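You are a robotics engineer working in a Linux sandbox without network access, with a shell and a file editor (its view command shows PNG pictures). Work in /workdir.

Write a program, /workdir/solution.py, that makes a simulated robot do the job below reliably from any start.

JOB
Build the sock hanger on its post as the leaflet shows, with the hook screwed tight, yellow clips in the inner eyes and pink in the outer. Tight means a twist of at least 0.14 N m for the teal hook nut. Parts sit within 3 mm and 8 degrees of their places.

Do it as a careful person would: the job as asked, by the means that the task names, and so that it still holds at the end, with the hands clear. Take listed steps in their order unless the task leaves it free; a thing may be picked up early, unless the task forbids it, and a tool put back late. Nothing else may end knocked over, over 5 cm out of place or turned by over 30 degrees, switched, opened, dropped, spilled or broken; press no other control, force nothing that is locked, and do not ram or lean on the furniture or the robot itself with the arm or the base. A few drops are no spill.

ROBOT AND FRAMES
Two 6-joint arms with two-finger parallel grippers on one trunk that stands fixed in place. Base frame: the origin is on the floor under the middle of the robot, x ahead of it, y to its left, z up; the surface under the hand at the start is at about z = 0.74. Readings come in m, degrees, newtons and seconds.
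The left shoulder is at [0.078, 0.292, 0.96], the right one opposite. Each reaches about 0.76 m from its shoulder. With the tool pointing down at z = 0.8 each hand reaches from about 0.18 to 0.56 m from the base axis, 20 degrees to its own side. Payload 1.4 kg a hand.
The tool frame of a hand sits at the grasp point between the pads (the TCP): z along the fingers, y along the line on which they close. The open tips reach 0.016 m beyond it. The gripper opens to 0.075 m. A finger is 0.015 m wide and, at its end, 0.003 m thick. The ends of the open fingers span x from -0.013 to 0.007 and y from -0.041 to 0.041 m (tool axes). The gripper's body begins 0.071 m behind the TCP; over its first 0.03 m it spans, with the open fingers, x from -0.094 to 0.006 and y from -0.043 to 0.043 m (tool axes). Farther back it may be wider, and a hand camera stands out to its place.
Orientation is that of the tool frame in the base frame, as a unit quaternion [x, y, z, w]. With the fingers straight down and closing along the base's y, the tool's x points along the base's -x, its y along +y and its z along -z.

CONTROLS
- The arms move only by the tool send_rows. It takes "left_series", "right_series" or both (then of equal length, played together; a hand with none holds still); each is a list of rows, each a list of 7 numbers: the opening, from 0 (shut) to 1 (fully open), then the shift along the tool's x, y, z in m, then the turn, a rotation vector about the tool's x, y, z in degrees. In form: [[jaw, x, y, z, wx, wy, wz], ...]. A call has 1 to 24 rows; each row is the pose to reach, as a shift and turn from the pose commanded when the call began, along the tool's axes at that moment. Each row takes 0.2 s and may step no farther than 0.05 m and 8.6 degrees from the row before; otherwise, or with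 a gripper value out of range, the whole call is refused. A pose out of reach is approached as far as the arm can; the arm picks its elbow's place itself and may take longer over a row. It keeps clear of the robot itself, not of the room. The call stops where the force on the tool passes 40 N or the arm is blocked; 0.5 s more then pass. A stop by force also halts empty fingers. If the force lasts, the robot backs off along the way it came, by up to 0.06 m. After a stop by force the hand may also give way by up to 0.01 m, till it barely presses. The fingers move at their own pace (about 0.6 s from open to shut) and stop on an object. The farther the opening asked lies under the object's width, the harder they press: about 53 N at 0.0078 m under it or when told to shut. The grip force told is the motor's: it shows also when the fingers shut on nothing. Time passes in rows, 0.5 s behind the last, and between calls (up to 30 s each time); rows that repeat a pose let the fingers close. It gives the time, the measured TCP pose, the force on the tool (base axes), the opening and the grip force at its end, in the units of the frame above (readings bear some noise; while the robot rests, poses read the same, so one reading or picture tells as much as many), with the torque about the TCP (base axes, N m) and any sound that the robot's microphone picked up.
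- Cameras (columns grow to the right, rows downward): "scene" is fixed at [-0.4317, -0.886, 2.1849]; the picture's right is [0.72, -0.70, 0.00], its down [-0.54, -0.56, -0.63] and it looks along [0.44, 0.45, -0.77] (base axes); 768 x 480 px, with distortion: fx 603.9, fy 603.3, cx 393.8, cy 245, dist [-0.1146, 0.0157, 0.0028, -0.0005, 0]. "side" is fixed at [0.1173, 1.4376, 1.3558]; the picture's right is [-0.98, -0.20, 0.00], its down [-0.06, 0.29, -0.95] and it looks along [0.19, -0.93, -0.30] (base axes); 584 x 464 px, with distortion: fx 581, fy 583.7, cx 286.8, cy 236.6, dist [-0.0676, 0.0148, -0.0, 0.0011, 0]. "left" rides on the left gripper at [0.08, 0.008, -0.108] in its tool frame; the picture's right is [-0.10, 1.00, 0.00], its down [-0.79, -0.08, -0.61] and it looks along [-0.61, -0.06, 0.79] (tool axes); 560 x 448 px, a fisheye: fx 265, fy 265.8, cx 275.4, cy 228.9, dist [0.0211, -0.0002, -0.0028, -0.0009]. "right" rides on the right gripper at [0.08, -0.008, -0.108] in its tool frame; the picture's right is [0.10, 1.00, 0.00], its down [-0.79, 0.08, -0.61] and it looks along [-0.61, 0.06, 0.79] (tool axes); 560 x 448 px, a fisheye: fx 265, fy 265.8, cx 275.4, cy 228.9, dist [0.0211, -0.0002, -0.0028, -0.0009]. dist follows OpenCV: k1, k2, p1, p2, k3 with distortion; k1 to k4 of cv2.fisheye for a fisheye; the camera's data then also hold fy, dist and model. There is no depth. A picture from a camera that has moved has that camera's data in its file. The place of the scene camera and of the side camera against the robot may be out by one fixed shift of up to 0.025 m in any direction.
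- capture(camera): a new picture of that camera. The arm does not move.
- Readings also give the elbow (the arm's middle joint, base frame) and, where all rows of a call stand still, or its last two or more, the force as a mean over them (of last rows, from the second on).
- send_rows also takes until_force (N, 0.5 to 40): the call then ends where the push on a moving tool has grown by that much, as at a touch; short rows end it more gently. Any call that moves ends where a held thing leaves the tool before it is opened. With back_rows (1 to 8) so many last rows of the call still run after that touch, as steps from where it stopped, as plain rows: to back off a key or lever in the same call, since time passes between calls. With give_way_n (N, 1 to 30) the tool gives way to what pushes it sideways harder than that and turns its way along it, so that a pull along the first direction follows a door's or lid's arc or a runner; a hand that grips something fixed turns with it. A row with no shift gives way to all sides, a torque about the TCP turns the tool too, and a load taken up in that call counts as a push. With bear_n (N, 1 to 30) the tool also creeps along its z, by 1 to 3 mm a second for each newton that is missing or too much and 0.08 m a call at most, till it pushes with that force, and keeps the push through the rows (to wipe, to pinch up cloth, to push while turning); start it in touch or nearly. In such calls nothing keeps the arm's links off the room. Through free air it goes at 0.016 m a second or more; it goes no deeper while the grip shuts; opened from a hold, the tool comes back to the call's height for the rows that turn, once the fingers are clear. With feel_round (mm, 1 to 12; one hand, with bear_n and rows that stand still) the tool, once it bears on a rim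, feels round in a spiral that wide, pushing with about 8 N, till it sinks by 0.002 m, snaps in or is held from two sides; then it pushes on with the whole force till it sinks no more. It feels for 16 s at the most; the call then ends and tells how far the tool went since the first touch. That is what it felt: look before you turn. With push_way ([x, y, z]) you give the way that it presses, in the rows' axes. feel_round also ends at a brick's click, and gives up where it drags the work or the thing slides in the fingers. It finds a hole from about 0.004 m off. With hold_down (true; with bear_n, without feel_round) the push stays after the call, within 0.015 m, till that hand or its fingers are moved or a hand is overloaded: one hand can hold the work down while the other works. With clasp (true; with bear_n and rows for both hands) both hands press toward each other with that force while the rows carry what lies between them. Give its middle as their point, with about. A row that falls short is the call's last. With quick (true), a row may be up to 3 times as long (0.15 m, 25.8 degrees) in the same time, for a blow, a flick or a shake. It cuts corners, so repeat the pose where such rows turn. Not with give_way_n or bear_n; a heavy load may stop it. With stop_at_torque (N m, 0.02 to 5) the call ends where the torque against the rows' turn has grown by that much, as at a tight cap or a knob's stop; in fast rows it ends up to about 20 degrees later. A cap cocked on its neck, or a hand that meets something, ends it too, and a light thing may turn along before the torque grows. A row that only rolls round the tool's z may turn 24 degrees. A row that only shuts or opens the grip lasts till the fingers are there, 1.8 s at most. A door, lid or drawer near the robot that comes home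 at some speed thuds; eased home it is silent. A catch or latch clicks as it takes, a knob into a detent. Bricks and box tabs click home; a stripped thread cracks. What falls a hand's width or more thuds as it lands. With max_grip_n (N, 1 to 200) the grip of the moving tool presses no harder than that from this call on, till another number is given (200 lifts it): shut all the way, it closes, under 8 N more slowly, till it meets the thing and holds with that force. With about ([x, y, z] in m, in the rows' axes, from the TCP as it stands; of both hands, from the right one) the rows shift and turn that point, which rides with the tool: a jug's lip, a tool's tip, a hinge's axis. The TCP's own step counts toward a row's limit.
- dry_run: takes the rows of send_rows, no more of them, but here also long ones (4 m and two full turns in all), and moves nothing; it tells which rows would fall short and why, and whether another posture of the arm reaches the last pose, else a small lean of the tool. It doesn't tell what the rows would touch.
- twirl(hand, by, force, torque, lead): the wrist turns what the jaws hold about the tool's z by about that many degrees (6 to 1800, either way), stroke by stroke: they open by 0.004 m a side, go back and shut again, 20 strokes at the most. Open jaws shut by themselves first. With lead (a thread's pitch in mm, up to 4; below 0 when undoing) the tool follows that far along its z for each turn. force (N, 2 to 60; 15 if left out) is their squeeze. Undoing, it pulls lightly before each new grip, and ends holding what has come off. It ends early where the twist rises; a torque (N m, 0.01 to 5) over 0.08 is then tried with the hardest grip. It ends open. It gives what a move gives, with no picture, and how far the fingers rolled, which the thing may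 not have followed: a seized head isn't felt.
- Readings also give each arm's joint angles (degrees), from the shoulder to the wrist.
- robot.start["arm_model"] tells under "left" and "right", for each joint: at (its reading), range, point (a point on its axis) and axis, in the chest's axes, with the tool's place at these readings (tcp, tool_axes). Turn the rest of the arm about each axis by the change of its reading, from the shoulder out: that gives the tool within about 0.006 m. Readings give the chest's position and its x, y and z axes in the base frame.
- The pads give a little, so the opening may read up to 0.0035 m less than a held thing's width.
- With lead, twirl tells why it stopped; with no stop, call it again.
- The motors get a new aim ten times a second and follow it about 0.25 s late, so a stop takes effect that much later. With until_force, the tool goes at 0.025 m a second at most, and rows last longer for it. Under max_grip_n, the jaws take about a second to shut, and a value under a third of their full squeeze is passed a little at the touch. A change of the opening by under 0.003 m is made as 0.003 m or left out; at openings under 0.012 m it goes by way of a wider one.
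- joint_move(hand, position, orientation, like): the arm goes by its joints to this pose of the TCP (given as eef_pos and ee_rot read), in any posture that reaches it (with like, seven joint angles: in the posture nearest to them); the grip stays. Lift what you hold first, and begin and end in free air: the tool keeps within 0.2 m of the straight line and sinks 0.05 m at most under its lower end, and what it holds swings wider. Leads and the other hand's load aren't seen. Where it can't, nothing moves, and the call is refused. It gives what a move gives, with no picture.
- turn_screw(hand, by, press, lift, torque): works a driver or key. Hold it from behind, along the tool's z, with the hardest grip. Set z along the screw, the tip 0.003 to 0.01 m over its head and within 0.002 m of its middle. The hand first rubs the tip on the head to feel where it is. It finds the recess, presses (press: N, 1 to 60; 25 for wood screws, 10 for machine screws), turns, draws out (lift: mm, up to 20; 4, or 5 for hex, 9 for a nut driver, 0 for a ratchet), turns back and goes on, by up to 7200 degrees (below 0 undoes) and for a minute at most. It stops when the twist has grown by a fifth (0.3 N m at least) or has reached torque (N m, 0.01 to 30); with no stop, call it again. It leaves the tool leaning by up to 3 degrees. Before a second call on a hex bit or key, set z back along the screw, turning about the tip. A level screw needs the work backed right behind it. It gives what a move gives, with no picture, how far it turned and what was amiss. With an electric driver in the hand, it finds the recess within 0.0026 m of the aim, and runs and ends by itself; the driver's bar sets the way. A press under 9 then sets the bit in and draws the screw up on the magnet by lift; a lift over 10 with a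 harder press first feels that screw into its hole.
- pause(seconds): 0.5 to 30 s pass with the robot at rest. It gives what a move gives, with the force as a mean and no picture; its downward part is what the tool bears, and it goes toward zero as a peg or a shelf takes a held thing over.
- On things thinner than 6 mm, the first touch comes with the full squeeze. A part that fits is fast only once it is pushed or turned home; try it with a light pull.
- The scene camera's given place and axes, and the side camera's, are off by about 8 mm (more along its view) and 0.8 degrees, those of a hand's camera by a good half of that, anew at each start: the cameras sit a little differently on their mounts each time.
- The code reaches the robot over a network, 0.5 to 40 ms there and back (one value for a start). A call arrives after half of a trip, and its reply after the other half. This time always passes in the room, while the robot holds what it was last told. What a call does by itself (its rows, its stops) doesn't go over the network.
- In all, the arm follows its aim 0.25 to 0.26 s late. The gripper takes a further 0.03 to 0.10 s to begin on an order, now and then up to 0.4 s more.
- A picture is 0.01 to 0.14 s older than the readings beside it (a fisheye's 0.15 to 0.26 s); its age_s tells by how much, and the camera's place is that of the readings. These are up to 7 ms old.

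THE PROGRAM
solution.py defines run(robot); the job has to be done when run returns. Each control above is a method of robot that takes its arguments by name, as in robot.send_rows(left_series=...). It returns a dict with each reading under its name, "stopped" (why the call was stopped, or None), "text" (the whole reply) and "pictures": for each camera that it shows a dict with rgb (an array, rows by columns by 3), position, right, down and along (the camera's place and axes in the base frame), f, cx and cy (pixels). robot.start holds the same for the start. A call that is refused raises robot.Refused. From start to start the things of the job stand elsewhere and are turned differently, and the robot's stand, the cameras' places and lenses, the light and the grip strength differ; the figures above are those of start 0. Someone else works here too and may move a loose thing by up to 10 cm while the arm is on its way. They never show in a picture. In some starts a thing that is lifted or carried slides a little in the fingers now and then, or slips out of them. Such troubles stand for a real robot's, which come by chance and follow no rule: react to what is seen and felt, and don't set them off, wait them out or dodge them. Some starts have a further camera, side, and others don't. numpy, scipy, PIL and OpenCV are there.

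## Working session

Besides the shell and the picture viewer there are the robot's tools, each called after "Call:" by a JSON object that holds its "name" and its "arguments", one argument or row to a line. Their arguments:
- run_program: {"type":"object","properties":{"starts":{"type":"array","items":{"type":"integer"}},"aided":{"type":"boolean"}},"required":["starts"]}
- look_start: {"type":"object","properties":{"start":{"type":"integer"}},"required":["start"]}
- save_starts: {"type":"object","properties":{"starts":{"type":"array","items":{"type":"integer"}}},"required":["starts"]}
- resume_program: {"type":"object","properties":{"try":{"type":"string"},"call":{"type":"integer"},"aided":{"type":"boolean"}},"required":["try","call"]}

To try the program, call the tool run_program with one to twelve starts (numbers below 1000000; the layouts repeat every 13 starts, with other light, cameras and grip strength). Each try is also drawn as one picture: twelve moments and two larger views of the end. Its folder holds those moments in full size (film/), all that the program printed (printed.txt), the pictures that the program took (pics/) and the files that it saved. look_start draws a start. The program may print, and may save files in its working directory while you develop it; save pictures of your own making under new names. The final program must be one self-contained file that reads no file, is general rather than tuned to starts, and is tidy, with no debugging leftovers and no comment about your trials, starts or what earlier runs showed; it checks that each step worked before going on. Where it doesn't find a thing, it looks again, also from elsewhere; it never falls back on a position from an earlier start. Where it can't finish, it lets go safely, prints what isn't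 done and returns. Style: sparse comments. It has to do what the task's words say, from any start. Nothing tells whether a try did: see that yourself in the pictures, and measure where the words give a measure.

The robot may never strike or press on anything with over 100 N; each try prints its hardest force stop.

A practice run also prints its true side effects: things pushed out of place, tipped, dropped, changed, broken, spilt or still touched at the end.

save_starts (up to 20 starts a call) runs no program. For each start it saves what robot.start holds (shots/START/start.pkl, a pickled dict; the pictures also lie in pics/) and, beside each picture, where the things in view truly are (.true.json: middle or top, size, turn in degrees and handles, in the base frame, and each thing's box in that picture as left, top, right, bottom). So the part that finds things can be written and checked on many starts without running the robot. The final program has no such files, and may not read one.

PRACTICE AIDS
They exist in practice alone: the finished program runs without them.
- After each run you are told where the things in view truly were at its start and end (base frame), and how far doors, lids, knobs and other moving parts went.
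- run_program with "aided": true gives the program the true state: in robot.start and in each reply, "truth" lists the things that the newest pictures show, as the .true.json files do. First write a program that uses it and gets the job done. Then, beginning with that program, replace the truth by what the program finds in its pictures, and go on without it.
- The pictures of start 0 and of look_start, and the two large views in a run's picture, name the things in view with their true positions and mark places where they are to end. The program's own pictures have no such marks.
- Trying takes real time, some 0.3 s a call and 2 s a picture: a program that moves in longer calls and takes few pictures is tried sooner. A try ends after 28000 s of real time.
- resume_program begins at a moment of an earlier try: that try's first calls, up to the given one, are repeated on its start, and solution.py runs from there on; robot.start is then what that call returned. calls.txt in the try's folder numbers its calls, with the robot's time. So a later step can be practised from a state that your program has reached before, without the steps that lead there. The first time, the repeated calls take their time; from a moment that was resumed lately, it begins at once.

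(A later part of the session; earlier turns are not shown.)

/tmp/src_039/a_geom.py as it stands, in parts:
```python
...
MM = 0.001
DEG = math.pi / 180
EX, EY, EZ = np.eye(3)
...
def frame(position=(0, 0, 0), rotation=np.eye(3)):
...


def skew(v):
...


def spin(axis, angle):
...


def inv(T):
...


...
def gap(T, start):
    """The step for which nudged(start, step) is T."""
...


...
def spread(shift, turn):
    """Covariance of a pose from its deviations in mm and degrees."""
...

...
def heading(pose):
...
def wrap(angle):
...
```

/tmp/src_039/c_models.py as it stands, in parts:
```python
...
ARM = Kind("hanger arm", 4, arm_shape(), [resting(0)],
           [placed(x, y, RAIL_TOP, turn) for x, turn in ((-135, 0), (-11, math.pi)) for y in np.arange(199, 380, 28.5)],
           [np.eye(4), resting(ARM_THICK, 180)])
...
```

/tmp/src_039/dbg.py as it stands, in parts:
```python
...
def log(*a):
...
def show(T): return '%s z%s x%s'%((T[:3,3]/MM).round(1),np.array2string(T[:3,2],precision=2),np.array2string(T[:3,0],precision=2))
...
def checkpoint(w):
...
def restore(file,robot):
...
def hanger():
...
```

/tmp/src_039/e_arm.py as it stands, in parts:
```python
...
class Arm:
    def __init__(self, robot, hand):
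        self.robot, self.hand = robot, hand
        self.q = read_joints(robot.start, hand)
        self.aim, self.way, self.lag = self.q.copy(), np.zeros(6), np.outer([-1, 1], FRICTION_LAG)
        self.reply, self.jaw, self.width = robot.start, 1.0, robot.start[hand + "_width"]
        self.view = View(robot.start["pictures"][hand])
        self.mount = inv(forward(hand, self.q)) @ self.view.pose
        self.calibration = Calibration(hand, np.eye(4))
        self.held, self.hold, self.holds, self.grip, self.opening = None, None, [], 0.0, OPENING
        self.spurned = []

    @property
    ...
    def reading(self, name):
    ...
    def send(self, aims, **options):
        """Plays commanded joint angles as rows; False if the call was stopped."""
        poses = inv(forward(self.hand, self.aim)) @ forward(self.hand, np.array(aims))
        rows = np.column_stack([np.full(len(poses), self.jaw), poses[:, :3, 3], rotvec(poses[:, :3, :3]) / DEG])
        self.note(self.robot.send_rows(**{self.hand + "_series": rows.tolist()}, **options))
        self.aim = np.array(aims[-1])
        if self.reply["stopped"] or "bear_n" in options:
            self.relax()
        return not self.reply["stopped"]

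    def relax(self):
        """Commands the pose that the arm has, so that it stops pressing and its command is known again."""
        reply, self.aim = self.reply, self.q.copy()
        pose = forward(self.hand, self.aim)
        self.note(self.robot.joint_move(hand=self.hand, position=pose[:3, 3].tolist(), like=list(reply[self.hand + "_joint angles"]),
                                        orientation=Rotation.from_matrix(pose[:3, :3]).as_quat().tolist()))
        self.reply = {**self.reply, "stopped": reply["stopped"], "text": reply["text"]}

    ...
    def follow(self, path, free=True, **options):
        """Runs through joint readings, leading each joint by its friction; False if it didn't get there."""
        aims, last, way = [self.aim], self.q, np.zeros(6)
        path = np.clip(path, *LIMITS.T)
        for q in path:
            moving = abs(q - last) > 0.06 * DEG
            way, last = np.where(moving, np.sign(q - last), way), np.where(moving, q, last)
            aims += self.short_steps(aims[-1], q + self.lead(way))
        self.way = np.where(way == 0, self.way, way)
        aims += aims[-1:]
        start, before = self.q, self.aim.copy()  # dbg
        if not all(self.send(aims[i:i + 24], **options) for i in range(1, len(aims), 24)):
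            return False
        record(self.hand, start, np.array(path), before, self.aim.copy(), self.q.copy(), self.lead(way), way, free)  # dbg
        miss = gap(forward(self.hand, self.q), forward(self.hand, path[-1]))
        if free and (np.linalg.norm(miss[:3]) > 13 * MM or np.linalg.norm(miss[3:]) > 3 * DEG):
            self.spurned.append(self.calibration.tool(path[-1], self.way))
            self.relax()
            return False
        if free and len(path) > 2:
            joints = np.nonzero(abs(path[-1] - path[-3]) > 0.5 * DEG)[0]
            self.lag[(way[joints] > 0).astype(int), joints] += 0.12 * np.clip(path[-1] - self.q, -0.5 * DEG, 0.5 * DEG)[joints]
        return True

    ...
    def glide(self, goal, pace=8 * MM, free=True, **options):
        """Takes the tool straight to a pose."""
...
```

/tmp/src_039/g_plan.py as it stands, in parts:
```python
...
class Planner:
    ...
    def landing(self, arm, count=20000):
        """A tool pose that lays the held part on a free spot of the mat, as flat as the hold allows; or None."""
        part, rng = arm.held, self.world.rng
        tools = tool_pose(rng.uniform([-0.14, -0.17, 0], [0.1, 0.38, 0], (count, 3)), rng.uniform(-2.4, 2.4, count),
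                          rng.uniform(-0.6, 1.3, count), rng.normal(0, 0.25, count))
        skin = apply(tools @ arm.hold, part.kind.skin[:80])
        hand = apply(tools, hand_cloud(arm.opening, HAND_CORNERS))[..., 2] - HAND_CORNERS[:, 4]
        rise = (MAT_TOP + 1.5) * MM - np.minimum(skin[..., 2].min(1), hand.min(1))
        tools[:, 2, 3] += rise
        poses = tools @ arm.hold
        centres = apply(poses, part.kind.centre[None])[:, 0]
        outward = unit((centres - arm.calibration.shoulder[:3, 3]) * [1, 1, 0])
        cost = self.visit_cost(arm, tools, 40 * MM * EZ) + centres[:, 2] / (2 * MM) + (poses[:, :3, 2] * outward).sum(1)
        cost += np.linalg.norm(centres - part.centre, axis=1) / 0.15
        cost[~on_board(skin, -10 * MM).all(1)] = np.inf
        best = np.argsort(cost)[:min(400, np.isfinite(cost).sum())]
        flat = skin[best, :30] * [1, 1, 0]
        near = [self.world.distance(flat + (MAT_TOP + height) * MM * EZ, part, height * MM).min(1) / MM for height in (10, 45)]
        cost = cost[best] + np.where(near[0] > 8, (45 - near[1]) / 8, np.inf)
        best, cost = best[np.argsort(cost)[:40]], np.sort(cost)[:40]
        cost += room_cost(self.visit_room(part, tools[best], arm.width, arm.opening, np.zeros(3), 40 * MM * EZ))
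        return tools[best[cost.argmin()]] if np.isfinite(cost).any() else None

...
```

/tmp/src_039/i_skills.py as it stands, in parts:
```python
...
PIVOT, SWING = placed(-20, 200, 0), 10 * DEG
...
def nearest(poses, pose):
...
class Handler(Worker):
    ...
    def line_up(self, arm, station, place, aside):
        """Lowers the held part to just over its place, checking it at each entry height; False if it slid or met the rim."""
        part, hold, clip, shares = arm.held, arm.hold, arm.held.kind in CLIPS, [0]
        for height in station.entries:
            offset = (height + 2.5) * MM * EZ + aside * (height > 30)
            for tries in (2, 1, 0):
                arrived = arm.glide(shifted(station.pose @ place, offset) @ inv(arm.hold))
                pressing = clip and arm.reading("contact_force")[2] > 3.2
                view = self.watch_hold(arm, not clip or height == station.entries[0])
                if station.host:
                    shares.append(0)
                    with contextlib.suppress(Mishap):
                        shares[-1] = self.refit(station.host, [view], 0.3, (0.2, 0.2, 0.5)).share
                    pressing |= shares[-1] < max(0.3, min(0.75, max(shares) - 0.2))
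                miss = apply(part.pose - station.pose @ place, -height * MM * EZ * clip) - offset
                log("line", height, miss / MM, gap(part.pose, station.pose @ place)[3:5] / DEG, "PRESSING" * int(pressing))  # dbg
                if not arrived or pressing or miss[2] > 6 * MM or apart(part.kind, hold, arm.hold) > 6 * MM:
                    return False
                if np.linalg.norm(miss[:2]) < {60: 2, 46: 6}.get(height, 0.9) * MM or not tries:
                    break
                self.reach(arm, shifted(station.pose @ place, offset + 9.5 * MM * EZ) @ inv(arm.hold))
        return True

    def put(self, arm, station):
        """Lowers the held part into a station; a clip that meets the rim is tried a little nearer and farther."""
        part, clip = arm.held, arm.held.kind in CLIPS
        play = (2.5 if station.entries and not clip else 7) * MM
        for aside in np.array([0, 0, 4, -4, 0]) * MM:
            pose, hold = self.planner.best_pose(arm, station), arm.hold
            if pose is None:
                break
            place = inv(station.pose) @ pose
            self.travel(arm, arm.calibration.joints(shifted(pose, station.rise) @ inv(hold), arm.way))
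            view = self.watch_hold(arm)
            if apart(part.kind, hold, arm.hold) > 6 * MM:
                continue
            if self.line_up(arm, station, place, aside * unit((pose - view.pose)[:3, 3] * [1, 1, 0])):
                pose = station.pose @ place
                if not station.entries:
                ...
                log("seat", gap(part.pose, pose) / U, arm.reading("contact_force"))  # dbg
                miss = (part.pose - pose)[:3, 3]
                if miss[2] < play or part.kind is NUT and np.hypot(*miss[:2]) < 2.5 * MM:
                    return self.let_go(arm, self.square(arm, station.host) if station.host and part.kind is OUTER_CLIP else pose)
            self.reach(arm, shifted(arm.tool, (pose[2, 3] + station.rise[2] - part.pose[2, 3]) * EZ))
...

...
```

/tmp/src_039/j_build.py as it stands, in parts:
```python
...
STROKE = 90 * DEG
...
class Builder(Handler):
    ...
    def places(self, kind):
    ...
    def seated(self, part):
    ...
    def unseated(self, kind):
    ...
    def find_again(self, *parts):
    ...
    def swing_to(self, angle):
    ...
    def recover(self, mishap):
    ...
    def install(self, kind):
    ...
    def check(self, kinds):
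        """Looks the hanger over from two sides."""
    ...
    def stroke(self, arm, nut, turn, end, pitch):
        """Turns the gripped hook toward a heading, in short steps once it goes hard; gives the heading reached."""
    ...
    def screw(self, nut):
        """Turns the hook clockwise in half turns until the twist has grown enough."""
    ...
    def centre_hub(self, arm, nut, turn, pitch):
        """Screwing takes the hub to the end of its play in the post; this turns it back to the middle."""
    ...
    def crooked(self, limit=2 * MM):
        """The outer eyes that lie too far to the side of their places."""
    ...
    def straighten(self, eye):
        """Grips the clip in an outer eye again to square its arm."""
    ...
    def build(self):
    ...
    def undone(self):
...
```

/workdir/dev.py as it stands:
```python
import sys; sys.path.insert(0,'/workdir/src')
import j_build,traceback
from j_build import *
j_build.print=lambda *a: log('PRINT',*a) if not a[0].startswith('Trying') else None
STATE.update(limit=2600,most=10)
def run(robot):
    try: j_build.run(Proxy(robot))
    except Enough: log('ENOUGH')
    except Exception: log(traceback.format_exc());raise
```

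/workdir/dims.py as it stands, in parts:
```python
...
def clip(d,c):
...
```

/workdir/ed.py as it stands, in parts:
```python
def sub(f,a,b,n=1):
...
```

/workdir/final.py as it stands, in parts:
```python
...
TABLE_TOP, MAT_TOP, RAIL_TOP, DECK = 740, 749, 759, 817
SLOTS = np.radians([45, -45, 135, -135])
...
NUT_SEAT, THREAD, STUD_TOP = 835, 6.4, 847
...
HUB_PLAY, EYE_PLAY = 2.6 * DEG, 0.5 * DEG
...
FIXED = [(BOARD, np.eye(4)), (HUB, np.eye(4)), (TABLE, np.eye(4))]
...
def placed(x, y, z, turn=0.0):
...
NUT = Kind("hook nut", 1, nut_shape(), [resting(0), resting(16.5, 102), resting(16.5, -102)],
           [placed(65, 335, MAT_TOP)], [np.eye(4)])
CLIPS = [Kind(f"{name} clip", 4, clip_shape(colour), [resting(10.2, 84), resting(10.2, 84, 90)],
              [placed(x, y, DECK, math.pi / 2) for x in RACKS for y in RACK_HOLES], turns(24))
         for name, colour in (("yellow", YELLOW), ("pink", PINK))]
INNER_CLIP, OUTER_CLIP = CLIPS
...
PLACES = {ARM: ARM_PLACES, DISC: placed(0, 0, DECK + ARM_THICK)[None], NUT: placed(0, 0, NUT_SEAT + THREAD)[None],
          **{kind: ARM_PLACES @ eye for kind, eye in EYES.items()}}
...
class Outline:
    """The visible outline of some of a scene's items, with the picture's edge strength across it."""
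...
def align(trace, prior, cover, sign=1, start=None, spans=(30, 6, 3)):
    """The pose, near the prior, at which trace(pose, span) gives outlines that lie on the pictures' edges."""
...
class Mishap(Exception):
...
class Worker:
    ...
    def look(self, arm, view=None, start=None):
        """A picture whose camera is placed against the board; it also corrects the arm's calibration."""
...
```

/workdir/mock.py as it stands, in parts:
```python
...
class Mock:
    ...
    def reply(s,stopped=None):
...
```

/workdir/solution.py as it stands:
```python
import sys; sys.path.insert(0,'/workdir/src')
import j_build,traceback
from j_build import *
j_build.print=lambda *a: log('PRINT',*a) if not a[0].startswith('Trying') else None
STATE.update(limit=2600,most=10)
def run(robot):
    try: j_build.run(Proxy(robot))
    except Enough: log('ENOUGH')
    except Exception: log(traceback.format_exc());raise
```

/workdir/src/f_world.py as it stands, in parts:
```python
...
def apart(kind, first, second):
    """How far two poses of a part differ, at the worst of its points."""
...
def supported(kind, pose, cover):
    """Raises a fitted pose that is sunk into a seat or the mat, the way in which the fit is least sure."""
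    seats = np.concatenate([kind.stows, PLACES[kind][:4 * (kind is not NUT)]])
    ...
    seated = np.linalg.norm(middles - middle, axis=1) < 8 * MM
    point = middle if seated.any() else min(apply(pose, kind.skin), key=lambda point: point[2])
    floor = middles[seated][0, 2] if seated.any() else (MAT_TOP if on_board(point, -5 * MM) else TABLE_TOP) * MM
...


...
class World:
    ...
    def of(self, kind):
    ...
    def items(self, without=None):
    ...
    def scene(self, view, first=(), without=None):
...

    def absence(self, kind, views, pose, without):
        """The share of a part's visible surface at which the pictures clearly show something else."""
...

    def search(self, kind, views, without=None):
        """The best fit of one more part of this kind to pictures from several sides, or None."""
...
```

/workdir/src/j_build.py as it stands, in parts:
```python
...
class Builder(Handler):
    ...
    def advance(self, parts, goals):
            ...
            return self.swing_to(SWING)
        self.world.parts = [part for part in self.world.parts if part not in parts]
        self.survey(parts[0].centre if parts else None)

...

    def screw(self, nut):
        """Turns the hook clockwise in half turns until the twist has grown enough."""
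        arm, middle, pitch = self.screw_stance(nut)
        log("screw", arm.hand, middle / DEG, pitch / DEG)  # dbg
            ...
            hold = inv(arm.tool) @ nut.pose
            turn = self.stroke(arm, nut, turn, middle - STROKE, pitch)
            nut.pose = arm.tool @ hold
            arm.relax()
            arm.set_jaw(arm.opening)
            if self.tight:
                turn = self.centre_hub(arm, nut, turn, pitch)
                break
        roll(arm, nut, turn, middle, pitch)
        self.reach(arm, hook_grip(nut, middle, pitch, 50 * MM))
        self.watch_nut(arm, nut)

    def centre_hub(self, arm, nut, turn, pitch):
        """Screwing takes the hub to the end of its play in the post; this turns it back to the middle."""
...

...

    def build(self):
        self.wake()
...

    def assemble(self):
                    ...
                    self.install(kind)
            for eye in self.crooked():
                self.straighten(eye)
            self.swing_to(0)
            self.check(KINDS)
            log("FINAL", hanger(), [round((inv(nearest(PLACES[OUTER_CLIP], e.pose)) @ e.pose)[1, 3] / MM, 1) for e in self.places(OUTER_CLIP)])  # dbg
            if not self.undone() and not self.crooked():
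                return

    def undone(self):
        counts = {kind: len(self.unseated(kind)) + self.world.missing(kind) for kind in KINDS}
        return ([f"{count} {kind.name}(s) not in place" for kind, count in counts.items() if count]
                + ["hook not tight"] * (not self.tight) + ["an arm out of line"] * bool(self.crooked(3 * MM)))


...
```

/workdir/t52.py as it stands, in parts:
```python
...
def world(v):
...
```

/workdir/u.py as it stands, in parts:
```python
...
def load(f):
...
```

```bash
cd /workdir; cat > t84.py <<'EOF'
"""pink clips' true sideways offsets at each check"""
import sys,re,glob,numpy as np
for run in sys.argv[1:]:
    print('==',run); rows={}
    L=open(glob.glob(f'runs/{run}/log.txt')[0]).read().split('\n')
    for i,l in enumerate(L):
        if 'STRAIGHTEN' in l: rows.setdefault(l.split()[1],[]).append('S')
        m=re.search(r'(c\d+) t\d+\s+TRUTH \[(.*?)\].*mine-true \[(.*?)\]',l)
        if m and 'pink' in L[i-1]:
            p=np.array(m[2].split(),float);e=np.array(m[3].split(),float)
            if abs(np.hypot(*p[:2])-134.7)<5 and abs(p[2]-804)<4:
                a=np.arctan2(p[1],p[0]);t=np.array([-np.sin(a),np.cos(a)])
                rows.setdefault(m[1],[]).append((round(np.degrees(a)/45),np.radians(np.degrees(a)%90-45)*134.7,e[:2]@t))
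    for c,r in rows.items():
        q=sorted(x for x in r if x!='S')
        if len(q)>=4: print(c,'true',' '.join('%5.1f'%x[1] for x in q),' mean %.1f'%np.mean([x[1] for x in q]),' | my error',' '.join('%5.1f'%x[2] for x in q),' mean %.1f'%np.mean([x[2] for x in q]),'S'*r.count('S'))
EOF
python3 t84.py 039_start2006 039_start2007 039_start2008 039_start2010 039_start2014 030_start169 030_start179 030_start181; grep -E "square|shove" runs/039_start2007/log.txt | head -40 | sed -E 's/^ *[0-9]+ //; s/ t[0-9]+ / /; s/ +/ /g' | cut -c1-130
```

```text
== 039_start2006
c915 true  -2.8  -0.7  -1.4  -2.1  mean -1.8  | my error   0.8   1.6   1.3  -0.1  mean 0.9 S
c963 true  -2.8   0.7   0.0  -0.7  mean -0.7  | my error   0.7   0.0   0.5   0.5  mean 0.4 S
c993 true  -4.3  -2.1  -2.8  -2.8  mean -3.0  | my error   0.9   1.6   1.7   0.9  mean 1.3 S
c1045 true   0.7   0.7   2.1   3.5  mean 1.8  | my error   0.7   0.8   0.9  -0.0  mean 0.6 
== 039_start2007
c840 true  -0.2   1.2   0.5  -1.7  mean -0.1  | my error  -0.8  -0.4  -0.6  -1.1  mean -0.7 S
c868 true  -0.2   1.8   1.2  -1.7  mean 0.3  | my error  -1.2  -1.8  -0.8   0.4  mean -0.8 S
c899 true   1.2   1.8   3.3   1.2  mean 1.9  | my error  -1.1   0.2  -1.3  -1.8  mean -1.0 
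== 039_start2008
c761 true  -3.5   0.7  -0.7   0.0  mean -0.9  | my error   0.4   0.6   0.6  -0.6  mean 0.3 S
c816 true   0.7   5.6   2.1   4.3  mean 3.2  | my error   1.1   0.3   0.3   0.1  mean 0.4 S
c894 true  -2.1   2.1   1.4  -1.4  mean -0.0  | my error   0.8   0.4   0.1   0.0  mean 0.3 S
c947 true   1.4   2.1   0.0  -0.7  mean 0.7  | my error  -0.1   0.1   0.8  -0.3  mean 0.1 S
c980 true  -2.1  -0.7  -2.8  -4.3  mean -2.5  | my error   0.9   0.7   0.7   0.6  mean 0.7 
== 039_start2010
c870 true  -2.8   0.0  -0.7  -1.4  mean -1.2  | my error   1.3   0.4   0.6   0.6  mean 0.7 S
c921 true   0.7   0.7   0.7   0.0  mean 0.5  | my error   0.5  -0.0   0.4  -0.4  mean 0.1 
== 039_start2014
c687 true  -4.3  -2.8  -0.7  -3.5  mean -2.8  | my error   0.7   1.0  -0.1   1.7  mean 0.8 S
c759 true   0.7   0.7   1.4  -0.7  mean 0.5  | my error   0.1  -0.6   0.6   1.2  mean 0.3 
== 030_start169
c583 true  -2.8  -2.1  -4.9  -5.7  mean -3.9  | my error  -0.3  -0.1   0.9   1.5  mean 0.5 
c588 true  -2.8  -2.1  -4.9  -5.7  mean -3.9  | my error  -0.3   0.2   0.8   1.4  mean 0.5 
c595 true  -2.8  -2.1  -4.9  -5.7  mean -3.9  | my error  -0.2   0.8   1.1   1.0  mean 0.7 
== 030_start179
c587 true  -1.4   0.0  -0.7  -0.7  mean -0.7  | my error  -0.1  -0.2   0.2   0.2  mean 0.0 
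c593 true  -1.4   0.0  -0.7  -0.7  mean -0.7  | my error  -0.1  -0.1   0.0   0.4  mean 0.1 
c598 true  -1.4   0.0  -0.7  -0.7  mean -0.7  | my error  -0.0   0.6   0.2   0.8  mean 0.4 
== 030_start181
c747 true   1.4  -2.8  -2.8  -4.9  mean -2.3  | my error  -1.1   0.6   0.2  -0.8  mean -0.2 
c752 true   1.4  -2.8  -2.8  -4.9  mean -2.3  | my error  -0.6   0.9   0.3  -0.2  mean 0.1 
c758 true   1.4  -2.8  -2.8  -4.9  mean -2.3  | my error  -0.7   0.9   0.4   0.2  mean 0.2 
c698 shove 0.0 left 1.3 [-1. -0.9 -0.3] [ 3.5 1.8 -1. ] nut -141 hub 0 arms 0.5 2.0 2.0 0.5
c699 shove 1.0 left 0.6 [-0.5 -0.4 0.2] [2.3 1.7 0.2] nut -141 hub 0 arms 1.5 2.0 1.0 1.0
c700 shove 2.0 left -0.5 [0.7 0.2 0.2] [-0.4 2.4 -0.2] nut -141 hub 0 arms 1.5 2.0 1.0 1.0
c700 square 3.1 [-0.7 -0. 0.8] [-0.4 2.4 -0.2] nut -141 hub 0 arms 1.5 2.0 1.0 1.0
c701 shove 0.0 left 8.6 [7.1 5. 0.3] [-3.5 -1.4 -0.7] nut -142 hub -1 arms -0.0 0.5 1.0 0.0
c702 shove 6.9 left 1.2 [ 1.8 -0.1 0.3] [-4.9 -1.7 0.7] nut -145 hub -4 arms -2.5 -2.0 -3.1 -3.5
c703 shove 7.9 left 0.4 [ 1.5 -0.9 0.2] [-5.5 -2.2 0.5] nut -145 hub -4 arms -2.5 -2.0 -3.1 -4.1
c703 square -3.1 [-2. 0.7 0.9] [-5.5 -2.2 0.5] nut -145 hub -4 arms -2.5 -2.0 -3.1 -4.1
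c704 shove 0.0 left 3.3 [-2. -2.7 -2.8] [ 4.2 1.7 -0.4] nut -145 hub -3 arms -2.0 -1.5 -2.0 -3.1
c705 shove 2.7 left -0.2 [ 0.6 -0.1 -0.6] [-0.7 1.7 2. ] nut -143 hub -2 arms -1.5 -0.5 -0.5 -2.0
c705 square 0.5 [-0.6 0.3 1.6] [-0.7 1.7 2. ] nut -143 hub -2 arms -1.5 -0.5 -0.5 -2.0
c706 shove 0.0 left 0.7 [ 0.8 -0.1 0.1] [-3. -1.1 -0.2] nut -143 hub -2 arms -1.5 0.0 -0.5 -2.0
c707 shove 1.0 left -0.7 [-0.5 -0.6 -1.6] [-3.6 0.5 -0.9] nut -144 hub -2 arms -2.0 -1.0 -0.5 -2.0
c707 square 0.0 [0.4 0.8 2.6] [-3.6 0.5 -0.9] nut -144 hub -2 arms -2.0 -1.0 -0.5 -2.0
c740 shove 0.0 left 4.7 [ 3.9 -2.6 0.4] [-3.4 2. -0.2] nut -143 hub -2 arms -1.5 0.0 -0.5 -2.0
c741 shove 3.8 left 2.2 [ 1.8 -1.4 0.4] [-3.7 1.4 0.1] nut -143 hub -1 arms -0.5 0.0 0.0 -1.0
c742 shove 5.5 left -0.9 [-0.2 1.2 -1.5] [ 0.6 0.6 -1. ] nut -141 hub 0 arms 1.0 1.5 1.5 0.0
c742 square 3.1 [-0.1 -1.1 2.5] [ 0.6 0.6 -1. ] nut -141 hub 0 arms 1.0 1.5 1.5 0.0
c743 shove 0.0 left 6.9 [-4.6 5.1 -1.5] [ 2.6 -1.7 -0.9] nut -143 hub -2 arms -0.5 -0.5 -1.0 -1.5
c744 shove 5.5 left 1.7 [-0.9 1.4 -1.8] [ 3.2 -1.7 -0.4] nut -145 hub -4 arms -2.5 -2.5 -3.1 -4.1
c745 shove 6.8 left 0.3 [ 0.2 0.7 -2. ] [ 2.8 -2. 0.5] nut -145 hub -4 arms -2.5 -2.5 -3.1 -4.1
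c745 square -3.1 [ 0.2 -0.9 2.9] [ 2.8 -2. 0.5] nut -145 hub -4 arms -2.5 -2.5 -3.1 -4.1
c746 shove 0.0 left 4.6 [ 3.9 -2.5 0.5] [-2.4 1.1 -0.4] nut -145 hub -4 arms -2.5 -2.5 -3.1 -3.5
c747 shove 3.7 left -0.2 [0.6 1. 1. ] [-2.6 1.3 0.4] nut -143 hub -2 arms -1.0 -1.0 -1.0 -1.5
c747 square 0.5 [-0.9 -0.8 0. ] [-2.6 1.3 0.4] nut -143 hub -2 arms -1.0 -1.0 -1.0 -1.5
c748 shove 0.0 left 0.1 [ 0.5 0.2 -0.3] [ 2.3 0. -1.1] nut -143 hub -2 arms -1.0 -1.0 -1.0 -1.5
c748 square 0.0 [-0.5 -0.2 1.3] [ 2.3 0. -1.1] nut -143 hub -2 arms -1.0 -1.0 -1.0 -1.5
c777 shove 0.0 left 3.7 [-2.8 2.5 -0.3] [ 5.5 0.4 -0.7] nut -143 hub -2 arms -1.0 -1.0 0.0 -1.5
c778 shove 3.0 left 1.0 [-0.3 1.1 -0.7] [ 4.1 0. -0.1] nut -142 hub -1 arms -0.5 0.5 0.0 -1.5
c779 shove 4.0 left 0.1 [-0. 0.1 -0.9] [-4.2 -2.4 -0.2] nut -142 hub -1 arms -0.5 0.5 0.5 -1.0
c779 square 3.1 [ 0.1 -0.2 1.9] [-4.2 -2.4 -0.2] nut -142 hub -1 arms -0.5 0.5 0.5 -1.0
c780 shove 0.0 left 5.6 [ 3.9 -4. -0. ] [-5.1 -0.4 -0.4] nut -144 hub -3 arms -2.0 -2.0 -1.5 -2.5
c781 shove 4.5 left 2.7 [ 1.8 -2. -0.2] [-7. 0.6 0.4] nut -145 hub -4 arms -3.0 -3.1 -2.6 -3.5
c782 shove 6.6 left 1.2 [ 1. -0.8 -0.2] [-1.2 2.1 3.3] nut -145 hub -4 arms -3.0 -3.1 -3.1 -3.5
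c783 shove 7.6 left 0.3 [ 0.2 -0.2 -0.1] [3. 2.6 3.9] nut -145 hub -4 arms -3.0 -3.1 -3.6 -3.5
c783 square -3.1 [-0.5 0.2 1. ] [3. 2.6 3.9] nut -145 hub -4 arms -3.0 -3.1 -3.6 -3.5
c784 shove 0.0 left 4.6 [-3. 3.5 -0.5] [ 4.6 0.4 -0.1] nut -145 hub -4 arms -3.0 -3.1 -3.6 -3.5
c785 shove 3.7 left 1.2 [-0.8 1. -0.3] [ 4.2 1.6 -0.5] nut -144 hub -3 arms -2.0 -1.5 -2.5 -3.1
c786 shove 4.7 left -0.5 [ 0.8 0.1 -0.4] [-0.4 -0.6 -1.2] nut -144 hub -2 arms -1.5 -1.5 -1.5 -2.5
c786 square 0.5 [-0.6 -0.1 1.5] [-0.4 -0.6 -1.2] nut -144 hub -2 arms -1.5 -1.5 -1.5 -2.5
```

```bash
cd /workdir; ./rl.sh 039_start2006 "look|shove|square" | awk '{c=substr($1,2)+0} c>=1037&&c<=1045' | grep -E "arm|TRUTH" | head -24; python3 - <<'EOF'
import sys,glob,os; sys.path.insert(0,'/workdir/src')
from j_build import *
for run in ['039_start2006','039_start2008']:
  f=sorted(glob.glob(f'runs/{run}/cp/*.pkl'),key=lambda f:int(os.path.basename(f)[:-4]))[-1]
  w=restore(f,None);print(f)
  for p in w.world.of(ARM): print(show(p.pose),np.sqrt(np.diag(p.cover))/U)
EOF
cat src/d_view.py | sed -n '/^def align/,/^def anneal/p'
```

```text
c1038 TRUTH [-95 -96 804] yaw -19 tilt 0 m-t [0 0.3 1.3]
c1045 cf arm 0.90 83 abs 0.03 [-0.1 0.9 -1.4 0.9 -0.6 1.7]
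c1045 TRUTH [-58 55 822] yaw 136 tilt 0 m-t [0.2 0.4 0]
c1045 cf arm 0.86 97 abs 0.01 [0.2 -0.2 0.3 0.8 -0.1 1.3]
c1045 TRUTH [57 -57 822] yaw -45 tilt 0 m-t [0.4 0.4 0]
c1045 cf arm 0.88 107 abs 0.01 [-1.2 -0.9 0.2 -2.5 -2.1 1.6]
c1045 TRUTH [56 57 822] yaw 46 tilt 0 m-t [-0.1 0.9 0]
c1045 cf arm 0.88 114 abs 0.01 [-0.2 -0.7 0.2 -1.5 -0.9 0.7]
c1045 TRUTH [-56 -57 822] yaw -134 tilt 0 m-t [-0.4 -0.7 0.7]
c1045 TRUTH [0 0 831] yaw -100 tilt 0 m-t [0.3 0 0.3]
c1045 TRUTH [0 0 875] yaw -32 tilt 0 m-t [-0.3 0.1 0]
c1045 TRUTH [53 -53 804] yaw -82 tilt 0 m-t [-0.2 0.3 0.4]
c1045 TRUTH [52 54 804] yaw -31 tilt 0 m-t [0.1 0.9 0.2]
c1045 TRUTH [-54 52 804] yaw -28 tilt 0 m-t [-0.4 -0.9 0.2]
c1045 TRUTH [-53 -53 804] yaw -109 tilt 0 m-t [0.3 -0.2 0.3]
c1045 TRUTH [94 97 804] yaw -13 tilt 0 m-t [-0.4 0.9 0.3]
c1045 TRUTH [96 -95 804] yaw -136 tilt 0 m-t [0.1 1 0.6]
c1045 TRUTH [-98 93 804] yaw 57 tilt 0 m-t [-0.4 0.4 0.2]
c1045 TRUTH [-95 -96 804] yaw -19 tilt 0 m-t [0.2 -0.8 0.5]
c1045 FINAL nut -32 hub 1 arms 0.5 0.0 0.5 1.5 [np.float64(3.4), np.float64(1.6), np.float64(1.4)]
runs/039_start2006/cp/907.pkl
[-14.2  14.2 817. ] z[0. 0. 1.] x[-0.71  0.71  0.  ] [0.5 0.5 0.5 0.2 0.2 1. ]
[ 14.2 -14.2 817. ] z[0. 0. 1.] x[ 0.71 -0.71  0.  ] [0.5 0.5 0.5 0.2 0.2 1. ]
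[ 14.2  14.2 817. ] z[0. 0. 1.] x[0.71 0.71 0.  ] [0.5 0.5 0.5 0.2 0.2 1. ]
[-14.2 -14.2 817. ] z[0. 0. 1.] x[-0.71 -0.71  0.  ] [0.5 0.5 0.5 0.2 0.2 1. ]
runs/039_start2008/cp/753.pkl
[-14.2  14.2 817. ] z[0. 0. 1.] x[-0.71  0.71  0.  ] [0.5 0.5 0.5 0.2 0.2 1. ]
[ 14.2 -14.2 817. ] z[0. 0. 1.] x[ 0.71 -0.71  0.  ] [0.5 0.5 0.5 0.2 0.2 1. ]
[-14.2 -14.2 817. ] z[0. 0. 1.] x[-0.71 -0.71  0.  ] [0.5 0.5 0.5 0.2 0.2 1. ]
[ 14.2  14.2 817. ] z[0. 0. 1.] x[0.71 0.71 0.  ] [0.5 0.5 0.5 0.2 0.2 1. ]
def align(trace, prior, cover, sign=1, start=None, spans=(30, 6, 3)):
    """The pose, near the prior, at which trace(pose, span) gives outlines that lie on the pictures' edges."""
    pose = prior if start is None else start
    fit = Fit(pose, cover, np.zeros(0, bool))
    for span in spans:
        outlines = trace(pose, span)
        slopes = [sign * o.slopes(pose[:3, 3]) for o in outlines]
        if sum(map(len, slopes)) < 8:
            return Fit(pose, cover, np.zeros(0, bool))
        mean, step = gap(prior, pose), np.zeros(6)
        if span > 8:
            step = best_overlay(outlines, slopes, mean, cover)
        step, posterior, hits = settle(outlines, slopes, mean, cover, step, {6: (3, 2, 1.5), 3: (1.5, 1)}.get(span, (3, 2)))
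        pose = nudged(pose, step)
        fit = Fit(pose, posterior, hits)
    return fit


def anneal(score, poses, schedule, rng, kept=40, tries=900, freedom=1):
```

```bash
cd /workdir; cat > t85.py <<'EOF'
import sys,re,glob,numpy as np,collections
S=collections.defaultdict(list);Ls=collections.defaultdict(list)
for f in sorted(glob.glob('runs/03[09]_*/log.txt')):
    kind=None;last={}
    for l in open(f):
        m=re.search(r'STEP (\w+ \w+) .*\] (?:right|left) at .* c[\d.]+ (.*)',l)
        if m: kind=m[1].split()[1];tgt=m[2][:22];last={}
        m=re.search(r' line ([\d.]+) \[(.*?)\]',l)
        if m: last[float(m[1])]=np.hypot(*np.array(m[2].split(),float)[:2])
        m=re.search(r'(c\d+) t\d+ seat \[(.*?)\] \[(.*?)\]',l)
        if m and last:
            v=np.array(m[2].split(),float);F=np.array(m[3].split(),float)
            S[kind].append((np.hypot(*v[:2]),v[2],last[min(last)],F[2],f[9:19]+m[1]))
for k,v in S.items():
    print(k,len(v));a=np.array([x[:4] for x in v])
    print('  side',np.percentile(a[:,0],[50,90,97]).round(1),'z',np.percentile(a[:,1],[3,50,90,97]).round(1),'last line miss',np.percentile(a[:,2],[50,90,97]).round(1))
    for x in v:
        if x[0]>1.9 and k!='clip' or x[2]>1.8 or x[1]>2.5 and k!='clip': print('    side %.1f z %.1f line %.1f F %.1f %s'%x)
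EOF
python3 t85.py; sed -n '/^class Outline/,/^def best_overlay/p' src/d_view.py | head -70
```

```text
arm 46
  side [0.7 1.4 2.9] z [-1.2 -0.2  2.3  4.5] last line miss [0.7 1.9 3.5]
    side 0.6 z 4.0 line 0.4 F 1.3 start180/lc169
    side 1.1 z -1.3 line 2.2 F 1.5 start2010/c299
    side 0.6 z 0.5 line 2.3 F 1.5 start2011/c287
    side 4.4 z 5.8 line 3.8 F 5.0 start2011/c391
    side 0.8 z 3.0 line 2.9 F 1.2 start2011/c404
    side 3.4 z 1.8 line 1.2 F 6.8 start2011/c417
    side 1.9 z 4.7 line 5.4 F 3.5 start2011/c507
    side 0.1 z 2.8 line 1.7 F 0.5 start2014/c65
disc 9
  side [0.9 1.2 1.4] z [-1.6  0.1  0.8  1.2] last line miss [0.9 1.9 1.9]
    side 1.2 z -0.2 line 1.8 F 0.9 start169/lc187
    side 0.1 z 0.2 line 2.0 F 2.9 start2006/c448
nut 9
  side [0.3 1.1 1.3] z [-0.8  0.5  1.4  2.6] last line miss [0.5 0.7 0.8]
    side 1.5 z 3.1 line 0.1 F 1.7 start169/lc217
clip 91
  side [0.6 1.2 1.6] z [-0.5  1.2  2.3  7.5] last line miss [0.7 1.2 1.9]
    side 2.2 z 2.6 line 3.2 F 1.9 start2011/c85
    side 1.5 z 9.6 line 2.4 F 5.5 start2011/c217
    side 1.7 z 9.0 line 2.9 F 2.0 start2011/c234
class Outline:
    """The visible outline of some of a scene's items, with the picture's edge strength across it."""

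    def __init__(self, view, scene, indices, span, most=900):
        self.view, self.span = view, span
        eye = view.pose[:3, 3]
        found = []
        for i in indices:
            shape, T = scene.items[i]
            sight = shape.edges[:, 0] - apply(inv(T), eye)
            keep = np.nonzero((sight * shape.edges[:, 2]).sum(1) * (sight * shape.edges[:, 3]).sum(1) < 0)[0]
            edges = shape.edges[keep] @ T[:3, :3].T
            edges[:, 0] += T[:3, 3]
            found.append((edges, shape.edge_colour[keep], np.full(len(keep), i), keep))
        edges, colour, item, number = map(np.concatenate, zip(*found))
        points = edges[:, 0]
        pixels = view.project(points)
        normal = unit(view.project(points + 1e-4 * edges[:, 1]) - pixels)[:, ::-1] * [1, -1]
        outward = view.project(points + 1e-4 * (edges[:, 2] + edges[:, 3])) - pixels
        normal *= np.sign((normal * outward).sum(1))[:, None]
        keep = np.nonzero(view.inside(pixels))[0]
        keep = keep[::max(1, len(keep) // (2 * most))]
        probes = pixels[keep] + np.array([-0.3, -2.0, 0.6, 2.5])[:, None, None] * normal[keep]
        depth, seen, _ = (a.reshape(4, -1) for a in scene.cast(eye, view.rays(probes.reshape(-1, 2))))
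        distance = np.linalg.norm(points[keep] - eye, axis=1)
        clear = ((seen[0] == colour[keep]) & (seen[1] == seen[0]) & (seen[2] == seen[3])
                 & (depth[0] > distance - 6 * MM) & (depth[2] > distance - 6 * MM)
                 & CONTRAST[colour[keep], seen[2]].any(1))
        keep, self.beyond = keep[clear], seen[2][clear]
        self.points, self.pixels, self.normal = points[keep], pixels[keep], normal[keep]
        self.item, self.colour, self.number = item[keep], colour[keep], number[keep]
        self.offsets = np.arange(-span, span + 0.01, 0.5 if span < 8 else 1.0)
        self.strength, self.steep = self.profiles() if len(keep) else np.zeros((2, 0, len(self.offsets)))

    def profiles(self):
        """Across the outline: how far the colours step the expected way, and how steeply they change at all."""
        step = self.offsets[1] - self.offsets[0]
        taps = np.arange(-6, 7) * step
        offsets = np.arange(-self.span + taps[0], self.span - taps[0] + 0.01, step)
        spots = self.pixels[:, None] + offsets[:, None] * self.normal[:, None]
        across = self.normal[:, None, ::-1] * [0.9, -0.9]
        colours = (self.view.sample(spots + across) + self.view.sample(spots - across)) / 2

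        def slope(values, width):
            kernel = -taps * np.exp(-0.5 * (taps / width) ** 2)
            return np.lib.stride_tricks.sliding_window_view(values, len(taps), axis=1) @ (kernel / kernel[:6].sum())

        strength = slope(np.einsum("nkc,nc->nk", tint(unclipped(colours)), CONTRAST[self.colour, self.beyond]), 1.3)
        either_way = np.isin(self.colour, (WHITE, RIM)) & np.isin(self.beyond, (WHITE, RIM, GREY)) & ((self.colour == RIM) | (self.beyond == RIM))
        strength[either_way] = abs(strength[either_way])
        change = slope(colours, 0.3 + 0.8 * step)
        steep = np.linalg.norm(change - 0.6 * change.mean(-1, keepdims=True), axis=-1)
        return strength * self.view.inside(spots[:, 6:-6], 2), steep

    def slopes(self, origin):
        """Pixels that each point moves outward for a shift of the item and a turn about the origin."""
        shift = np.stack([((self.view.project(self.points + 1e-5 * e) - self.pixels) * self.normal).sum(1) / 1e-5
                          for e in np.eye(3)], axis=1)
        return np.hstack([shift, np.cross(self.points - origin, shift)])

    def matches(self, expected, width):
        """Offset of the best edge near the expected one, and how well it shows."""
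        before, steep, after = self.steep[:, :-2], self.steep[:, 1:-1], self.steep[:, 2:]
        trust = ((steep >= before) & (steep > after)) * np.clip(self.strength[:, 1:-1] / 0.3 - 0.3, 0, 1)
        near = np.exp(-0.5 * ((self.offsets[1:-1] - expected[:, None]) / width) ** 2)
        best = np.arange(len(steep)), (trust * np.sqrt(steep) * near).argmax(1)
        curve = np.minimum(before[best] - 2 * steep[best] + after[best], -1e-9)
        fine = np.clip(0.5 * (before[best] - after[best]) / curve, -0.5, 0.5)
        return self.offsets[1:-1][best[1]] + fine * (self.offsets[1] - self.offsets[0]), trust[best]
```

```bash
cd /workdir; cat > /tmp/e1.py <<'EOF'
from ed import sub
sub('e_arm.py','''        if self.reply["stopped"] or "bear_n" in options:
''','''        self.fell_short |= "out of reach" in self.reply["text"]
        if self.reply["stopped"]:
''')
sub('e_arm.py','''        self.spurned = []
''','''        self.spurned, self.fell_short = [], False
''')
sub('e_arm.py','''        reply, self.aim = self.reply, self.q.copy()
''','''        reply, self.aim, self.fell_short = self.reply, self.q.copy(), False
''')
sub('e_arm.py','''        if free and len(path) > 2:
''','''        if self.fell_short:
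            self.relax()
        elif free and len(path) > 2:
''')
sub('i_skills.py','''                if not arrived or pressing or miss[2] > 6 * MM or apart(part.kind, hold, arm.hold) > 6 * MM:
                    return False
                if np.linalg.norm(miss[:2]) < {60: 2, 46: 6}.get(height, 0.9) * MM or not tries:
                    break
''','''                if not arrived or pressing or miss[2] > 6 * MM or apart(part.kind, hold, arm.hold) > 6 * MM:
                    return False
                if np.linalg.norm(miss[:2]) < ({60: 2, 46: 6}.get(height, 0.9) + 2 * (not tries)) * MM:
                    break
                if not tries:
                    return False
''')
sub('i_skills.py','''False if it slid or met the rim."""''','''False if it slid or missed the hole."""''')
sub('i_skills.py','''        play = (2.5 if station.entries and not clip else 7) * MM
''','''        snug = station.entries and not clip
''')
sub('i_skills.py','''                miss = (part.pose - pose)[:3, 3]
                if miss[2] < play or part.kind is NUT and np.hypot(*miss[:2]) < 2.5 * MM:
''','''                x, y, z = (part.pose - pose)[:3, 3] / MM
                if (math.hypot(x, y) < 2.5 and (z < 2.5 or part.kind is NUT)) if snug else z < 7:
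''')
sub('g_plan.py','''                          rng.uniform(-0.6, 1.3, count), rng.normal(0, 0.25, count))
''','''                          rng.uniform(-0.6, 1.3, count), rng.normal(0, 0.3, count))
''')
sub('g_plan.py','''        cost += np.linalg.norm(centres - part.centre, axis=1) / 0.15
''','''        cost += np.linalg.norm(centres - part.centre, axis=1) / 0.15 + 15 * (part.kind is ARM) * (abs(poses[:, 2, 2]) < 0.5)
''')
sub('g_plan.py','''as flat as the hold allows; or None."""''','''flat or so that it tips over flat; or None."""''')
sub('f_world.py','''    point = middle if seated.any() else''','''    if kind is ARM and seated.any() and abs(pose[2, 1]) < 0.2:
        pose = pose @ frame(kind.centre) @ spin(EX, -math.atan(pose[2, 1] / pose[2, 2])) @ frame(-kind.centre)
    point = middle if seated.any() else''')
sub('f_world.py','''    """Raises a fitted pose that is sunk into a seat or the mat, the way in which the fit is least sure."""''',
'''    """Levels a seated arm, and raises a pose that is sunk into a seat or the mat the way in which the fit is least sure."""''')
sub('f_world.py','''    def absence(self, kind, views, pose, without):''','''    def fit_turn(self, parts, view):
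        """Turns some parts together about the post to where a picture shows them."""
        hub, poses = placed(0, 0, DECK), [part.pose for part in parts]

        def move(motion):
            for part, pose in zip(parts, poses):
                part.pose = motion @ pose

        def trace(pose, span):
            move(pose @ inv(hub))
            return [Outline(view, self.scene(view), [len(FIXED) + self.parts.index(part) for part in parts], span)]

        fit = align(trace, hub, spread(0.7, (0.4, 0.4, 2)), spans=(14, 6, 3))
        log("fit_turn %.2f" % fit.share, fit.count, gap(fit.pose, hub) / U)  # dbg
        move(spin(EZ, heading(fit.pose) * (fit.share > 0.5)))

    def absence(self, kind, views, pose, without):''')
sub('j_build.py','''        self.world.parts = [part for part in self.world.parts if part not in parts]
''','''        parts = parts or self.unseated(ARM)
        self.world.parts = [part for part in self.world.parts if part not in parts]
''')
sub('j_build.py','''    def screw(self, nut):
        """Turns the hook clockwise in half turns until the twist has grown enough."""
''','''    def skew(self):
        """How far the hanger is turned in the play of its post, judged by its outer clips."""
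        spots = [clip.centre for clip in self.world.of(OUTER_CLIP) if self.seated(clip)]
        return sum(wrap(4 * (math.atan2(y, x) - SLOTS[0])) / 4 for x, y, _ in spots) / max(len(spots), 1)

    def centre(self, arm):
        """Turns the hanger by the gripped hook to the middle of its play."""
        parts, start, turn = [part for kind in [ARM] + CLIPS for part in self.world.of(kind) if self.seated(part)], arm.tool, 0.0
        for tries in range(4, -1, -1):
            self.world.fit_turn(parts, self.look(arm))
            log("centre %.2f %.2f" % (self.skew() / DEG, turn / DEG), hanger(), arm.reading("torque") * 100)  # dbg
            if abs(self.skew()) < 0.25 * DEG or not tries:
                return
            turn = np.clip(turn + self.skew(), -2 * HUB_PLAY, 2 * HUB_PLAY)
            arm.glide(start @ spin(EZ, turn), free=False)

    def turn_hook(self, nut):
        """Screws the hook down in half turns until the twist has grown enough; if it is tight already, centres the hanger."""
''')
sub('j_build.py','''            turn = self.stroke(arm, nut, turn, middle - STROKE, pitch)
''','''            if self.tight:
                self.centre(arm)
            else:
                turn = self.stroke(arm, nut, turn, middle - STROKE, pitch)
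''')
sub('j_build.py','''                turn = self.centre_hub(arm, nut, turn, pitch)
                break
''','''                break
''')
s=open('src/j_build.py').read()
a=s.index('    def centre_hub');b=s.index('    def build(self)')
s=s[:a]+'''    def try_hook(self):
        for nut in self.world.of(NUT):
            try:
                self.turn_hook(nut)
            except Mishap as mishap:
                self.recover(mishap)
                self.find_again(nut)
        checkpoint(self)  # dbg

    def tighten(self):
        for attempt in range(5):
            if attempt == 2:
                self.swing_to(SWING)
            self.install(NUT)
            self.try_hook()
            self.tight &= any(self.seated(nut) and nut.pose[2, 3] < (NUT_SEAT + 2.5) * MM for nut in self.world.of(NUT))
            if self.tight:
                self.swing_to(0)
                return self.check([ARM])
        raise Mishap("the hook nut could not be screwed tight")

'''+s[b:]
open('src/j_build.py','w').write(s)
sub('j_build.py','''            for eye in self.crooked():
                self.straighten(eye)
''','''            log("SKEW %.2f" % (self.skew() / DEG), hanger())  # dbg
            if abs(self.skew()) > 0.5 * DEG:
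                self.try_hook()
''')
sub('j_build.py','''            log("FINAL", hanger(), [round((inv(nearest(PLACES[OUTER_CLIP], e.pose)) @ e.pose)[1, 3] / MM, 1) for e in self.places(OUTER_CLIP)])  # dbg
            if not self.undone() and not self.crooked():
''','''            log("FINAL %.2f" % (self.skew() / DEG), hanger())  # dbg
            if not self.undone() and abs(self.skew()) < 0.8 * DEG:
''')
sub('j_build.py','''        return ([f"{count} {kind.name}(s) not in place" for kind, count in counts.items() if count]
                + ["hook not tight"] * (not self.tight) + ["an arm out of line"] * bool(self.crooked(3 * MM)))
''','''        return [f"{count} {kind.name}(s) not in place" for kind, count in counts.items() if count] + ["hook not tight"] * (not self.tight)
''')
EOF
PYTHONPATH=/workdir python3 /tmp/e1.py; grep -n "bear_n\|way_out" src/*.py | cut -c1-160; sed -n '/def skew/,/def build/p' src/j_build.py | head -5; cat build.py | head -40; sed -n '/^def wrap/,/^def/p;/^def heading/,/^def/p' src/a_geom.py
```

```text
src/g_plan.py:142:Step = namedtuple("Step", "arm tool hold width opening way_out target cost")
src/g_plan.py:298:        way_out = [np.r_[shift, 0, 0, 0] for shift in (source.slide, source.rise) if shift.any()]
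src/g_plan.py:301:        return Step(self.arms[hand[pick]], tool, hold, grasps.widths[g], grasps.openings[g], way_out, stations[at[put]], picks[pick])
src/g_plan.py:368:        return costs, step._replace(way_out=list(corners[best]), cost=step.cost + costs[best]) if clear else None
src/i_skills.py:100:        for move in step.way_out:
src/i_skills.py:101:            self.reach(arm, nudged(start, move), free=move is step.way_out[-1])
    def skew(self):
        """How far the hanger is turned in the play of its post, judged by its outer clips."""
        spots = [clip.centre for clip in self.world.of(OUTER_CLIP) if self.seated(clip)]
        return sum(wrap(4 * (math.atan2(y, x) - SLOTS[0])) / 4 for x, y, _ in spots) / max(len(spots), 1)

import glob,re
out=[]
for f in sorted(glob.glob('/workdir/src/[a-z]_*.py')):
    t=''.join(l for l in open(f) if not re.match(r'from \w+ import \*',l) and not l.rstrip().endswith('# dbg'))
    out.append(t.strip('\n'))
head='"""Builds the sock hanger: arms, disc and hook nut on the hub, then the clips in the eyes."""\n\n'
open('/workdir/final.py','w').write(head+'\n\n\n'.join(out)+'\n')
def heading(pose):
    return math.atan2(pose[1, 0], pose[0, 0])


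def wrap(angle):
def wrap(angle):
    return (angle + math.pi) % (2 * math.pi) - math.pi


# ---------------------------------------------------------------- kinematics

SHOULDER = {"left": np.array([0.06, 0.3, 0.96]), "right": np.array([0.06, -0.3, 0.96])}
AXES = np.array([EZ, EY, EY, EY, EX, EZ])
LINKS = np.array([[0.02, 0, 0], [0, 0, 0.264], [-0.06, 0, 0.245], [0, 0, 0.074], [0, 0, 0],
                  [0.044, 0, 0.1663]])
LIMITS = np.radians([[-110, 110], [-60, 115], [21, 170], [-87, 87], [-85, 85], [-117, 117]])
TRUE_LIMITS = np.radians([[-120, 120], [-80, 118], [0, 175], [-91, 91], [-88, 88], [-119, 119]])


def chain(hand, q):
```

```bash
cd /workdir; python3 build.py; cp -r src /tmp/src_040; OMP_NUM_THREADS=1 timeout 570 python3 mock.py 7 /workdir/dev.py 2>&1 | grep -v "MOCK hit" | tail -8; tail -5 log.txt | cut -c1-200
```

```text
mock: sim 722 s, 536 calls, real 314 s
 318  odd at [  67. -200.  767.] tilt 18 head 15 3.2 room 0.5 [np.float64(6.8), np.float64(5.8), np.float64(5.7), np.float64(5.7)]
 338  odd at [  79. -192.  767.] tilt 22 head 27 3.7 room 0.5 [np.float64(6.0)]
 340  odd at [  67. -200.  767.] tilt 18 head 15 3.2 room 0.5 [np.float64(6.0), np.float64(5.5)]
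 343  odd at [  67. -200.  767.] tilt 18 head 15 3.2 room 0.5 [np.float64(6.0), np.float64(5.5), np.float64(5.6)]
 346  odd at [  67. -200.  767.] tilt 18 head 15 3.1 room 0.5 [np.float64(6.0), np.float64(5.5), np.float64(5.6), np.float64(5.6)]
```

```bash
cd /workdir; grep -n "chdir" mock.py; f=$(ls -t /tmp/*/log.txt /tmp/mock*/log.txt 2>/dev/null | head -1); echo $f; grep -E "SKEW|FINAL|PRINT|centre|fit_turn|MISHAP" $f | tail; cp dev.py solution.py
```

```text
86:    D='/tmp/mock'+sys.argv[1];os.system('rm -rf '+D);os.makedirs(D);os.chdir(D);t=time.time();m=Mock(int(sys.argv[1]))
/tmp/mock7/log.txt
 308 c531 t711 SKEW 0.02  arms 
 313 c535 t718 FINAL -0.01  arms 
 313 c536 t722 PRINT The sock hanger is built.
```

```bash
cd /workdir; cat > t86.py <<'EOF'
import sys,glob,os,pickle; sys.path.insert(0,'/workdir/src')
from j_build import *
import f_world
f_world.log=lambda *a: print(*a)
run='039_start2010'
f=sorted(glob.glob(f'runs/{run}/cp/*.pkl'),key=lambda f:int(os.path.basename(f)[:-4]))[-1]
w=restore(f,None)
for vf in sorted(glob.glob(f'runs/{run}/views/*.pkl'))[-3:]:
    v=pickle.load(open(vf,'rb')); v.rgb=v.rgb.astype(np.float32)
    for a in (0,2.5,-2.5):
        for p,(n,T) in zip(w.world.parts,v.parts): p.pose=spin(EZ,a*DEG)@T if p.kind not in (NUT,DISC) else T
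        parts=[part for kind in [ARM] + CLIPS for part in w.world.of(kind) if w.seated(part)]
        s=w.skew();w.world.fit_turn(parts,v);print(vf[-7:],len(parts),'%.2f -> %.2f'%(s/DEG,w.skew()/DEG))
EOF
python3 t86.py
```

```text
fit_turn 0.92 508 [-0.2 -0.4  0.2  0.4  0.4  0.4]
270.pkl 12 -0.00 -> 0.45
fit_turn 0.91 506 [-0.2 -0.4  0.2  0.4  0.4 -2. ]
270.pkl 12 2.50 -> 0.46
fit_turn 0.91 506 [-0.2 -0.4  0.2  0.4  0.4  2.9]
270.pkl 12 -2.50 -> 0.43
fit_turn 0.83 448 [ 0.5 -0.2 -0.1 -0.1  0.1  0.1]
271.pkl 12 0.07 -> 0.17
fit_turn 0.83 448 [ 0.5 -0.2 -0.1 -0.1  0.1 -2.4]
271.pkl 12 2.57 -> 0.18
fit_turn 0.83 448 [ 0.5 -0.2 -0.1 -0.1  0.1  2.6]
271.pkl 12 -2.43 -> 0.17
fit_turn 0.84 543 [ 0.4 -0.7 -0.5 -0.4  0.3  0.1]
272.pkl 12 0.07 -> 0.14
fit_turn 0.85 544 [ 0.4 -0.7 -0.5 -0.4  0.3 -2.4]
272.pkl 12 2.57 -> 0.15
fit_turn 0.84 544 [ 0.4 -0.7 -0.5 -0.3  0.3  2.6]
272.pkl 12 -2.43 -> 0.13
```

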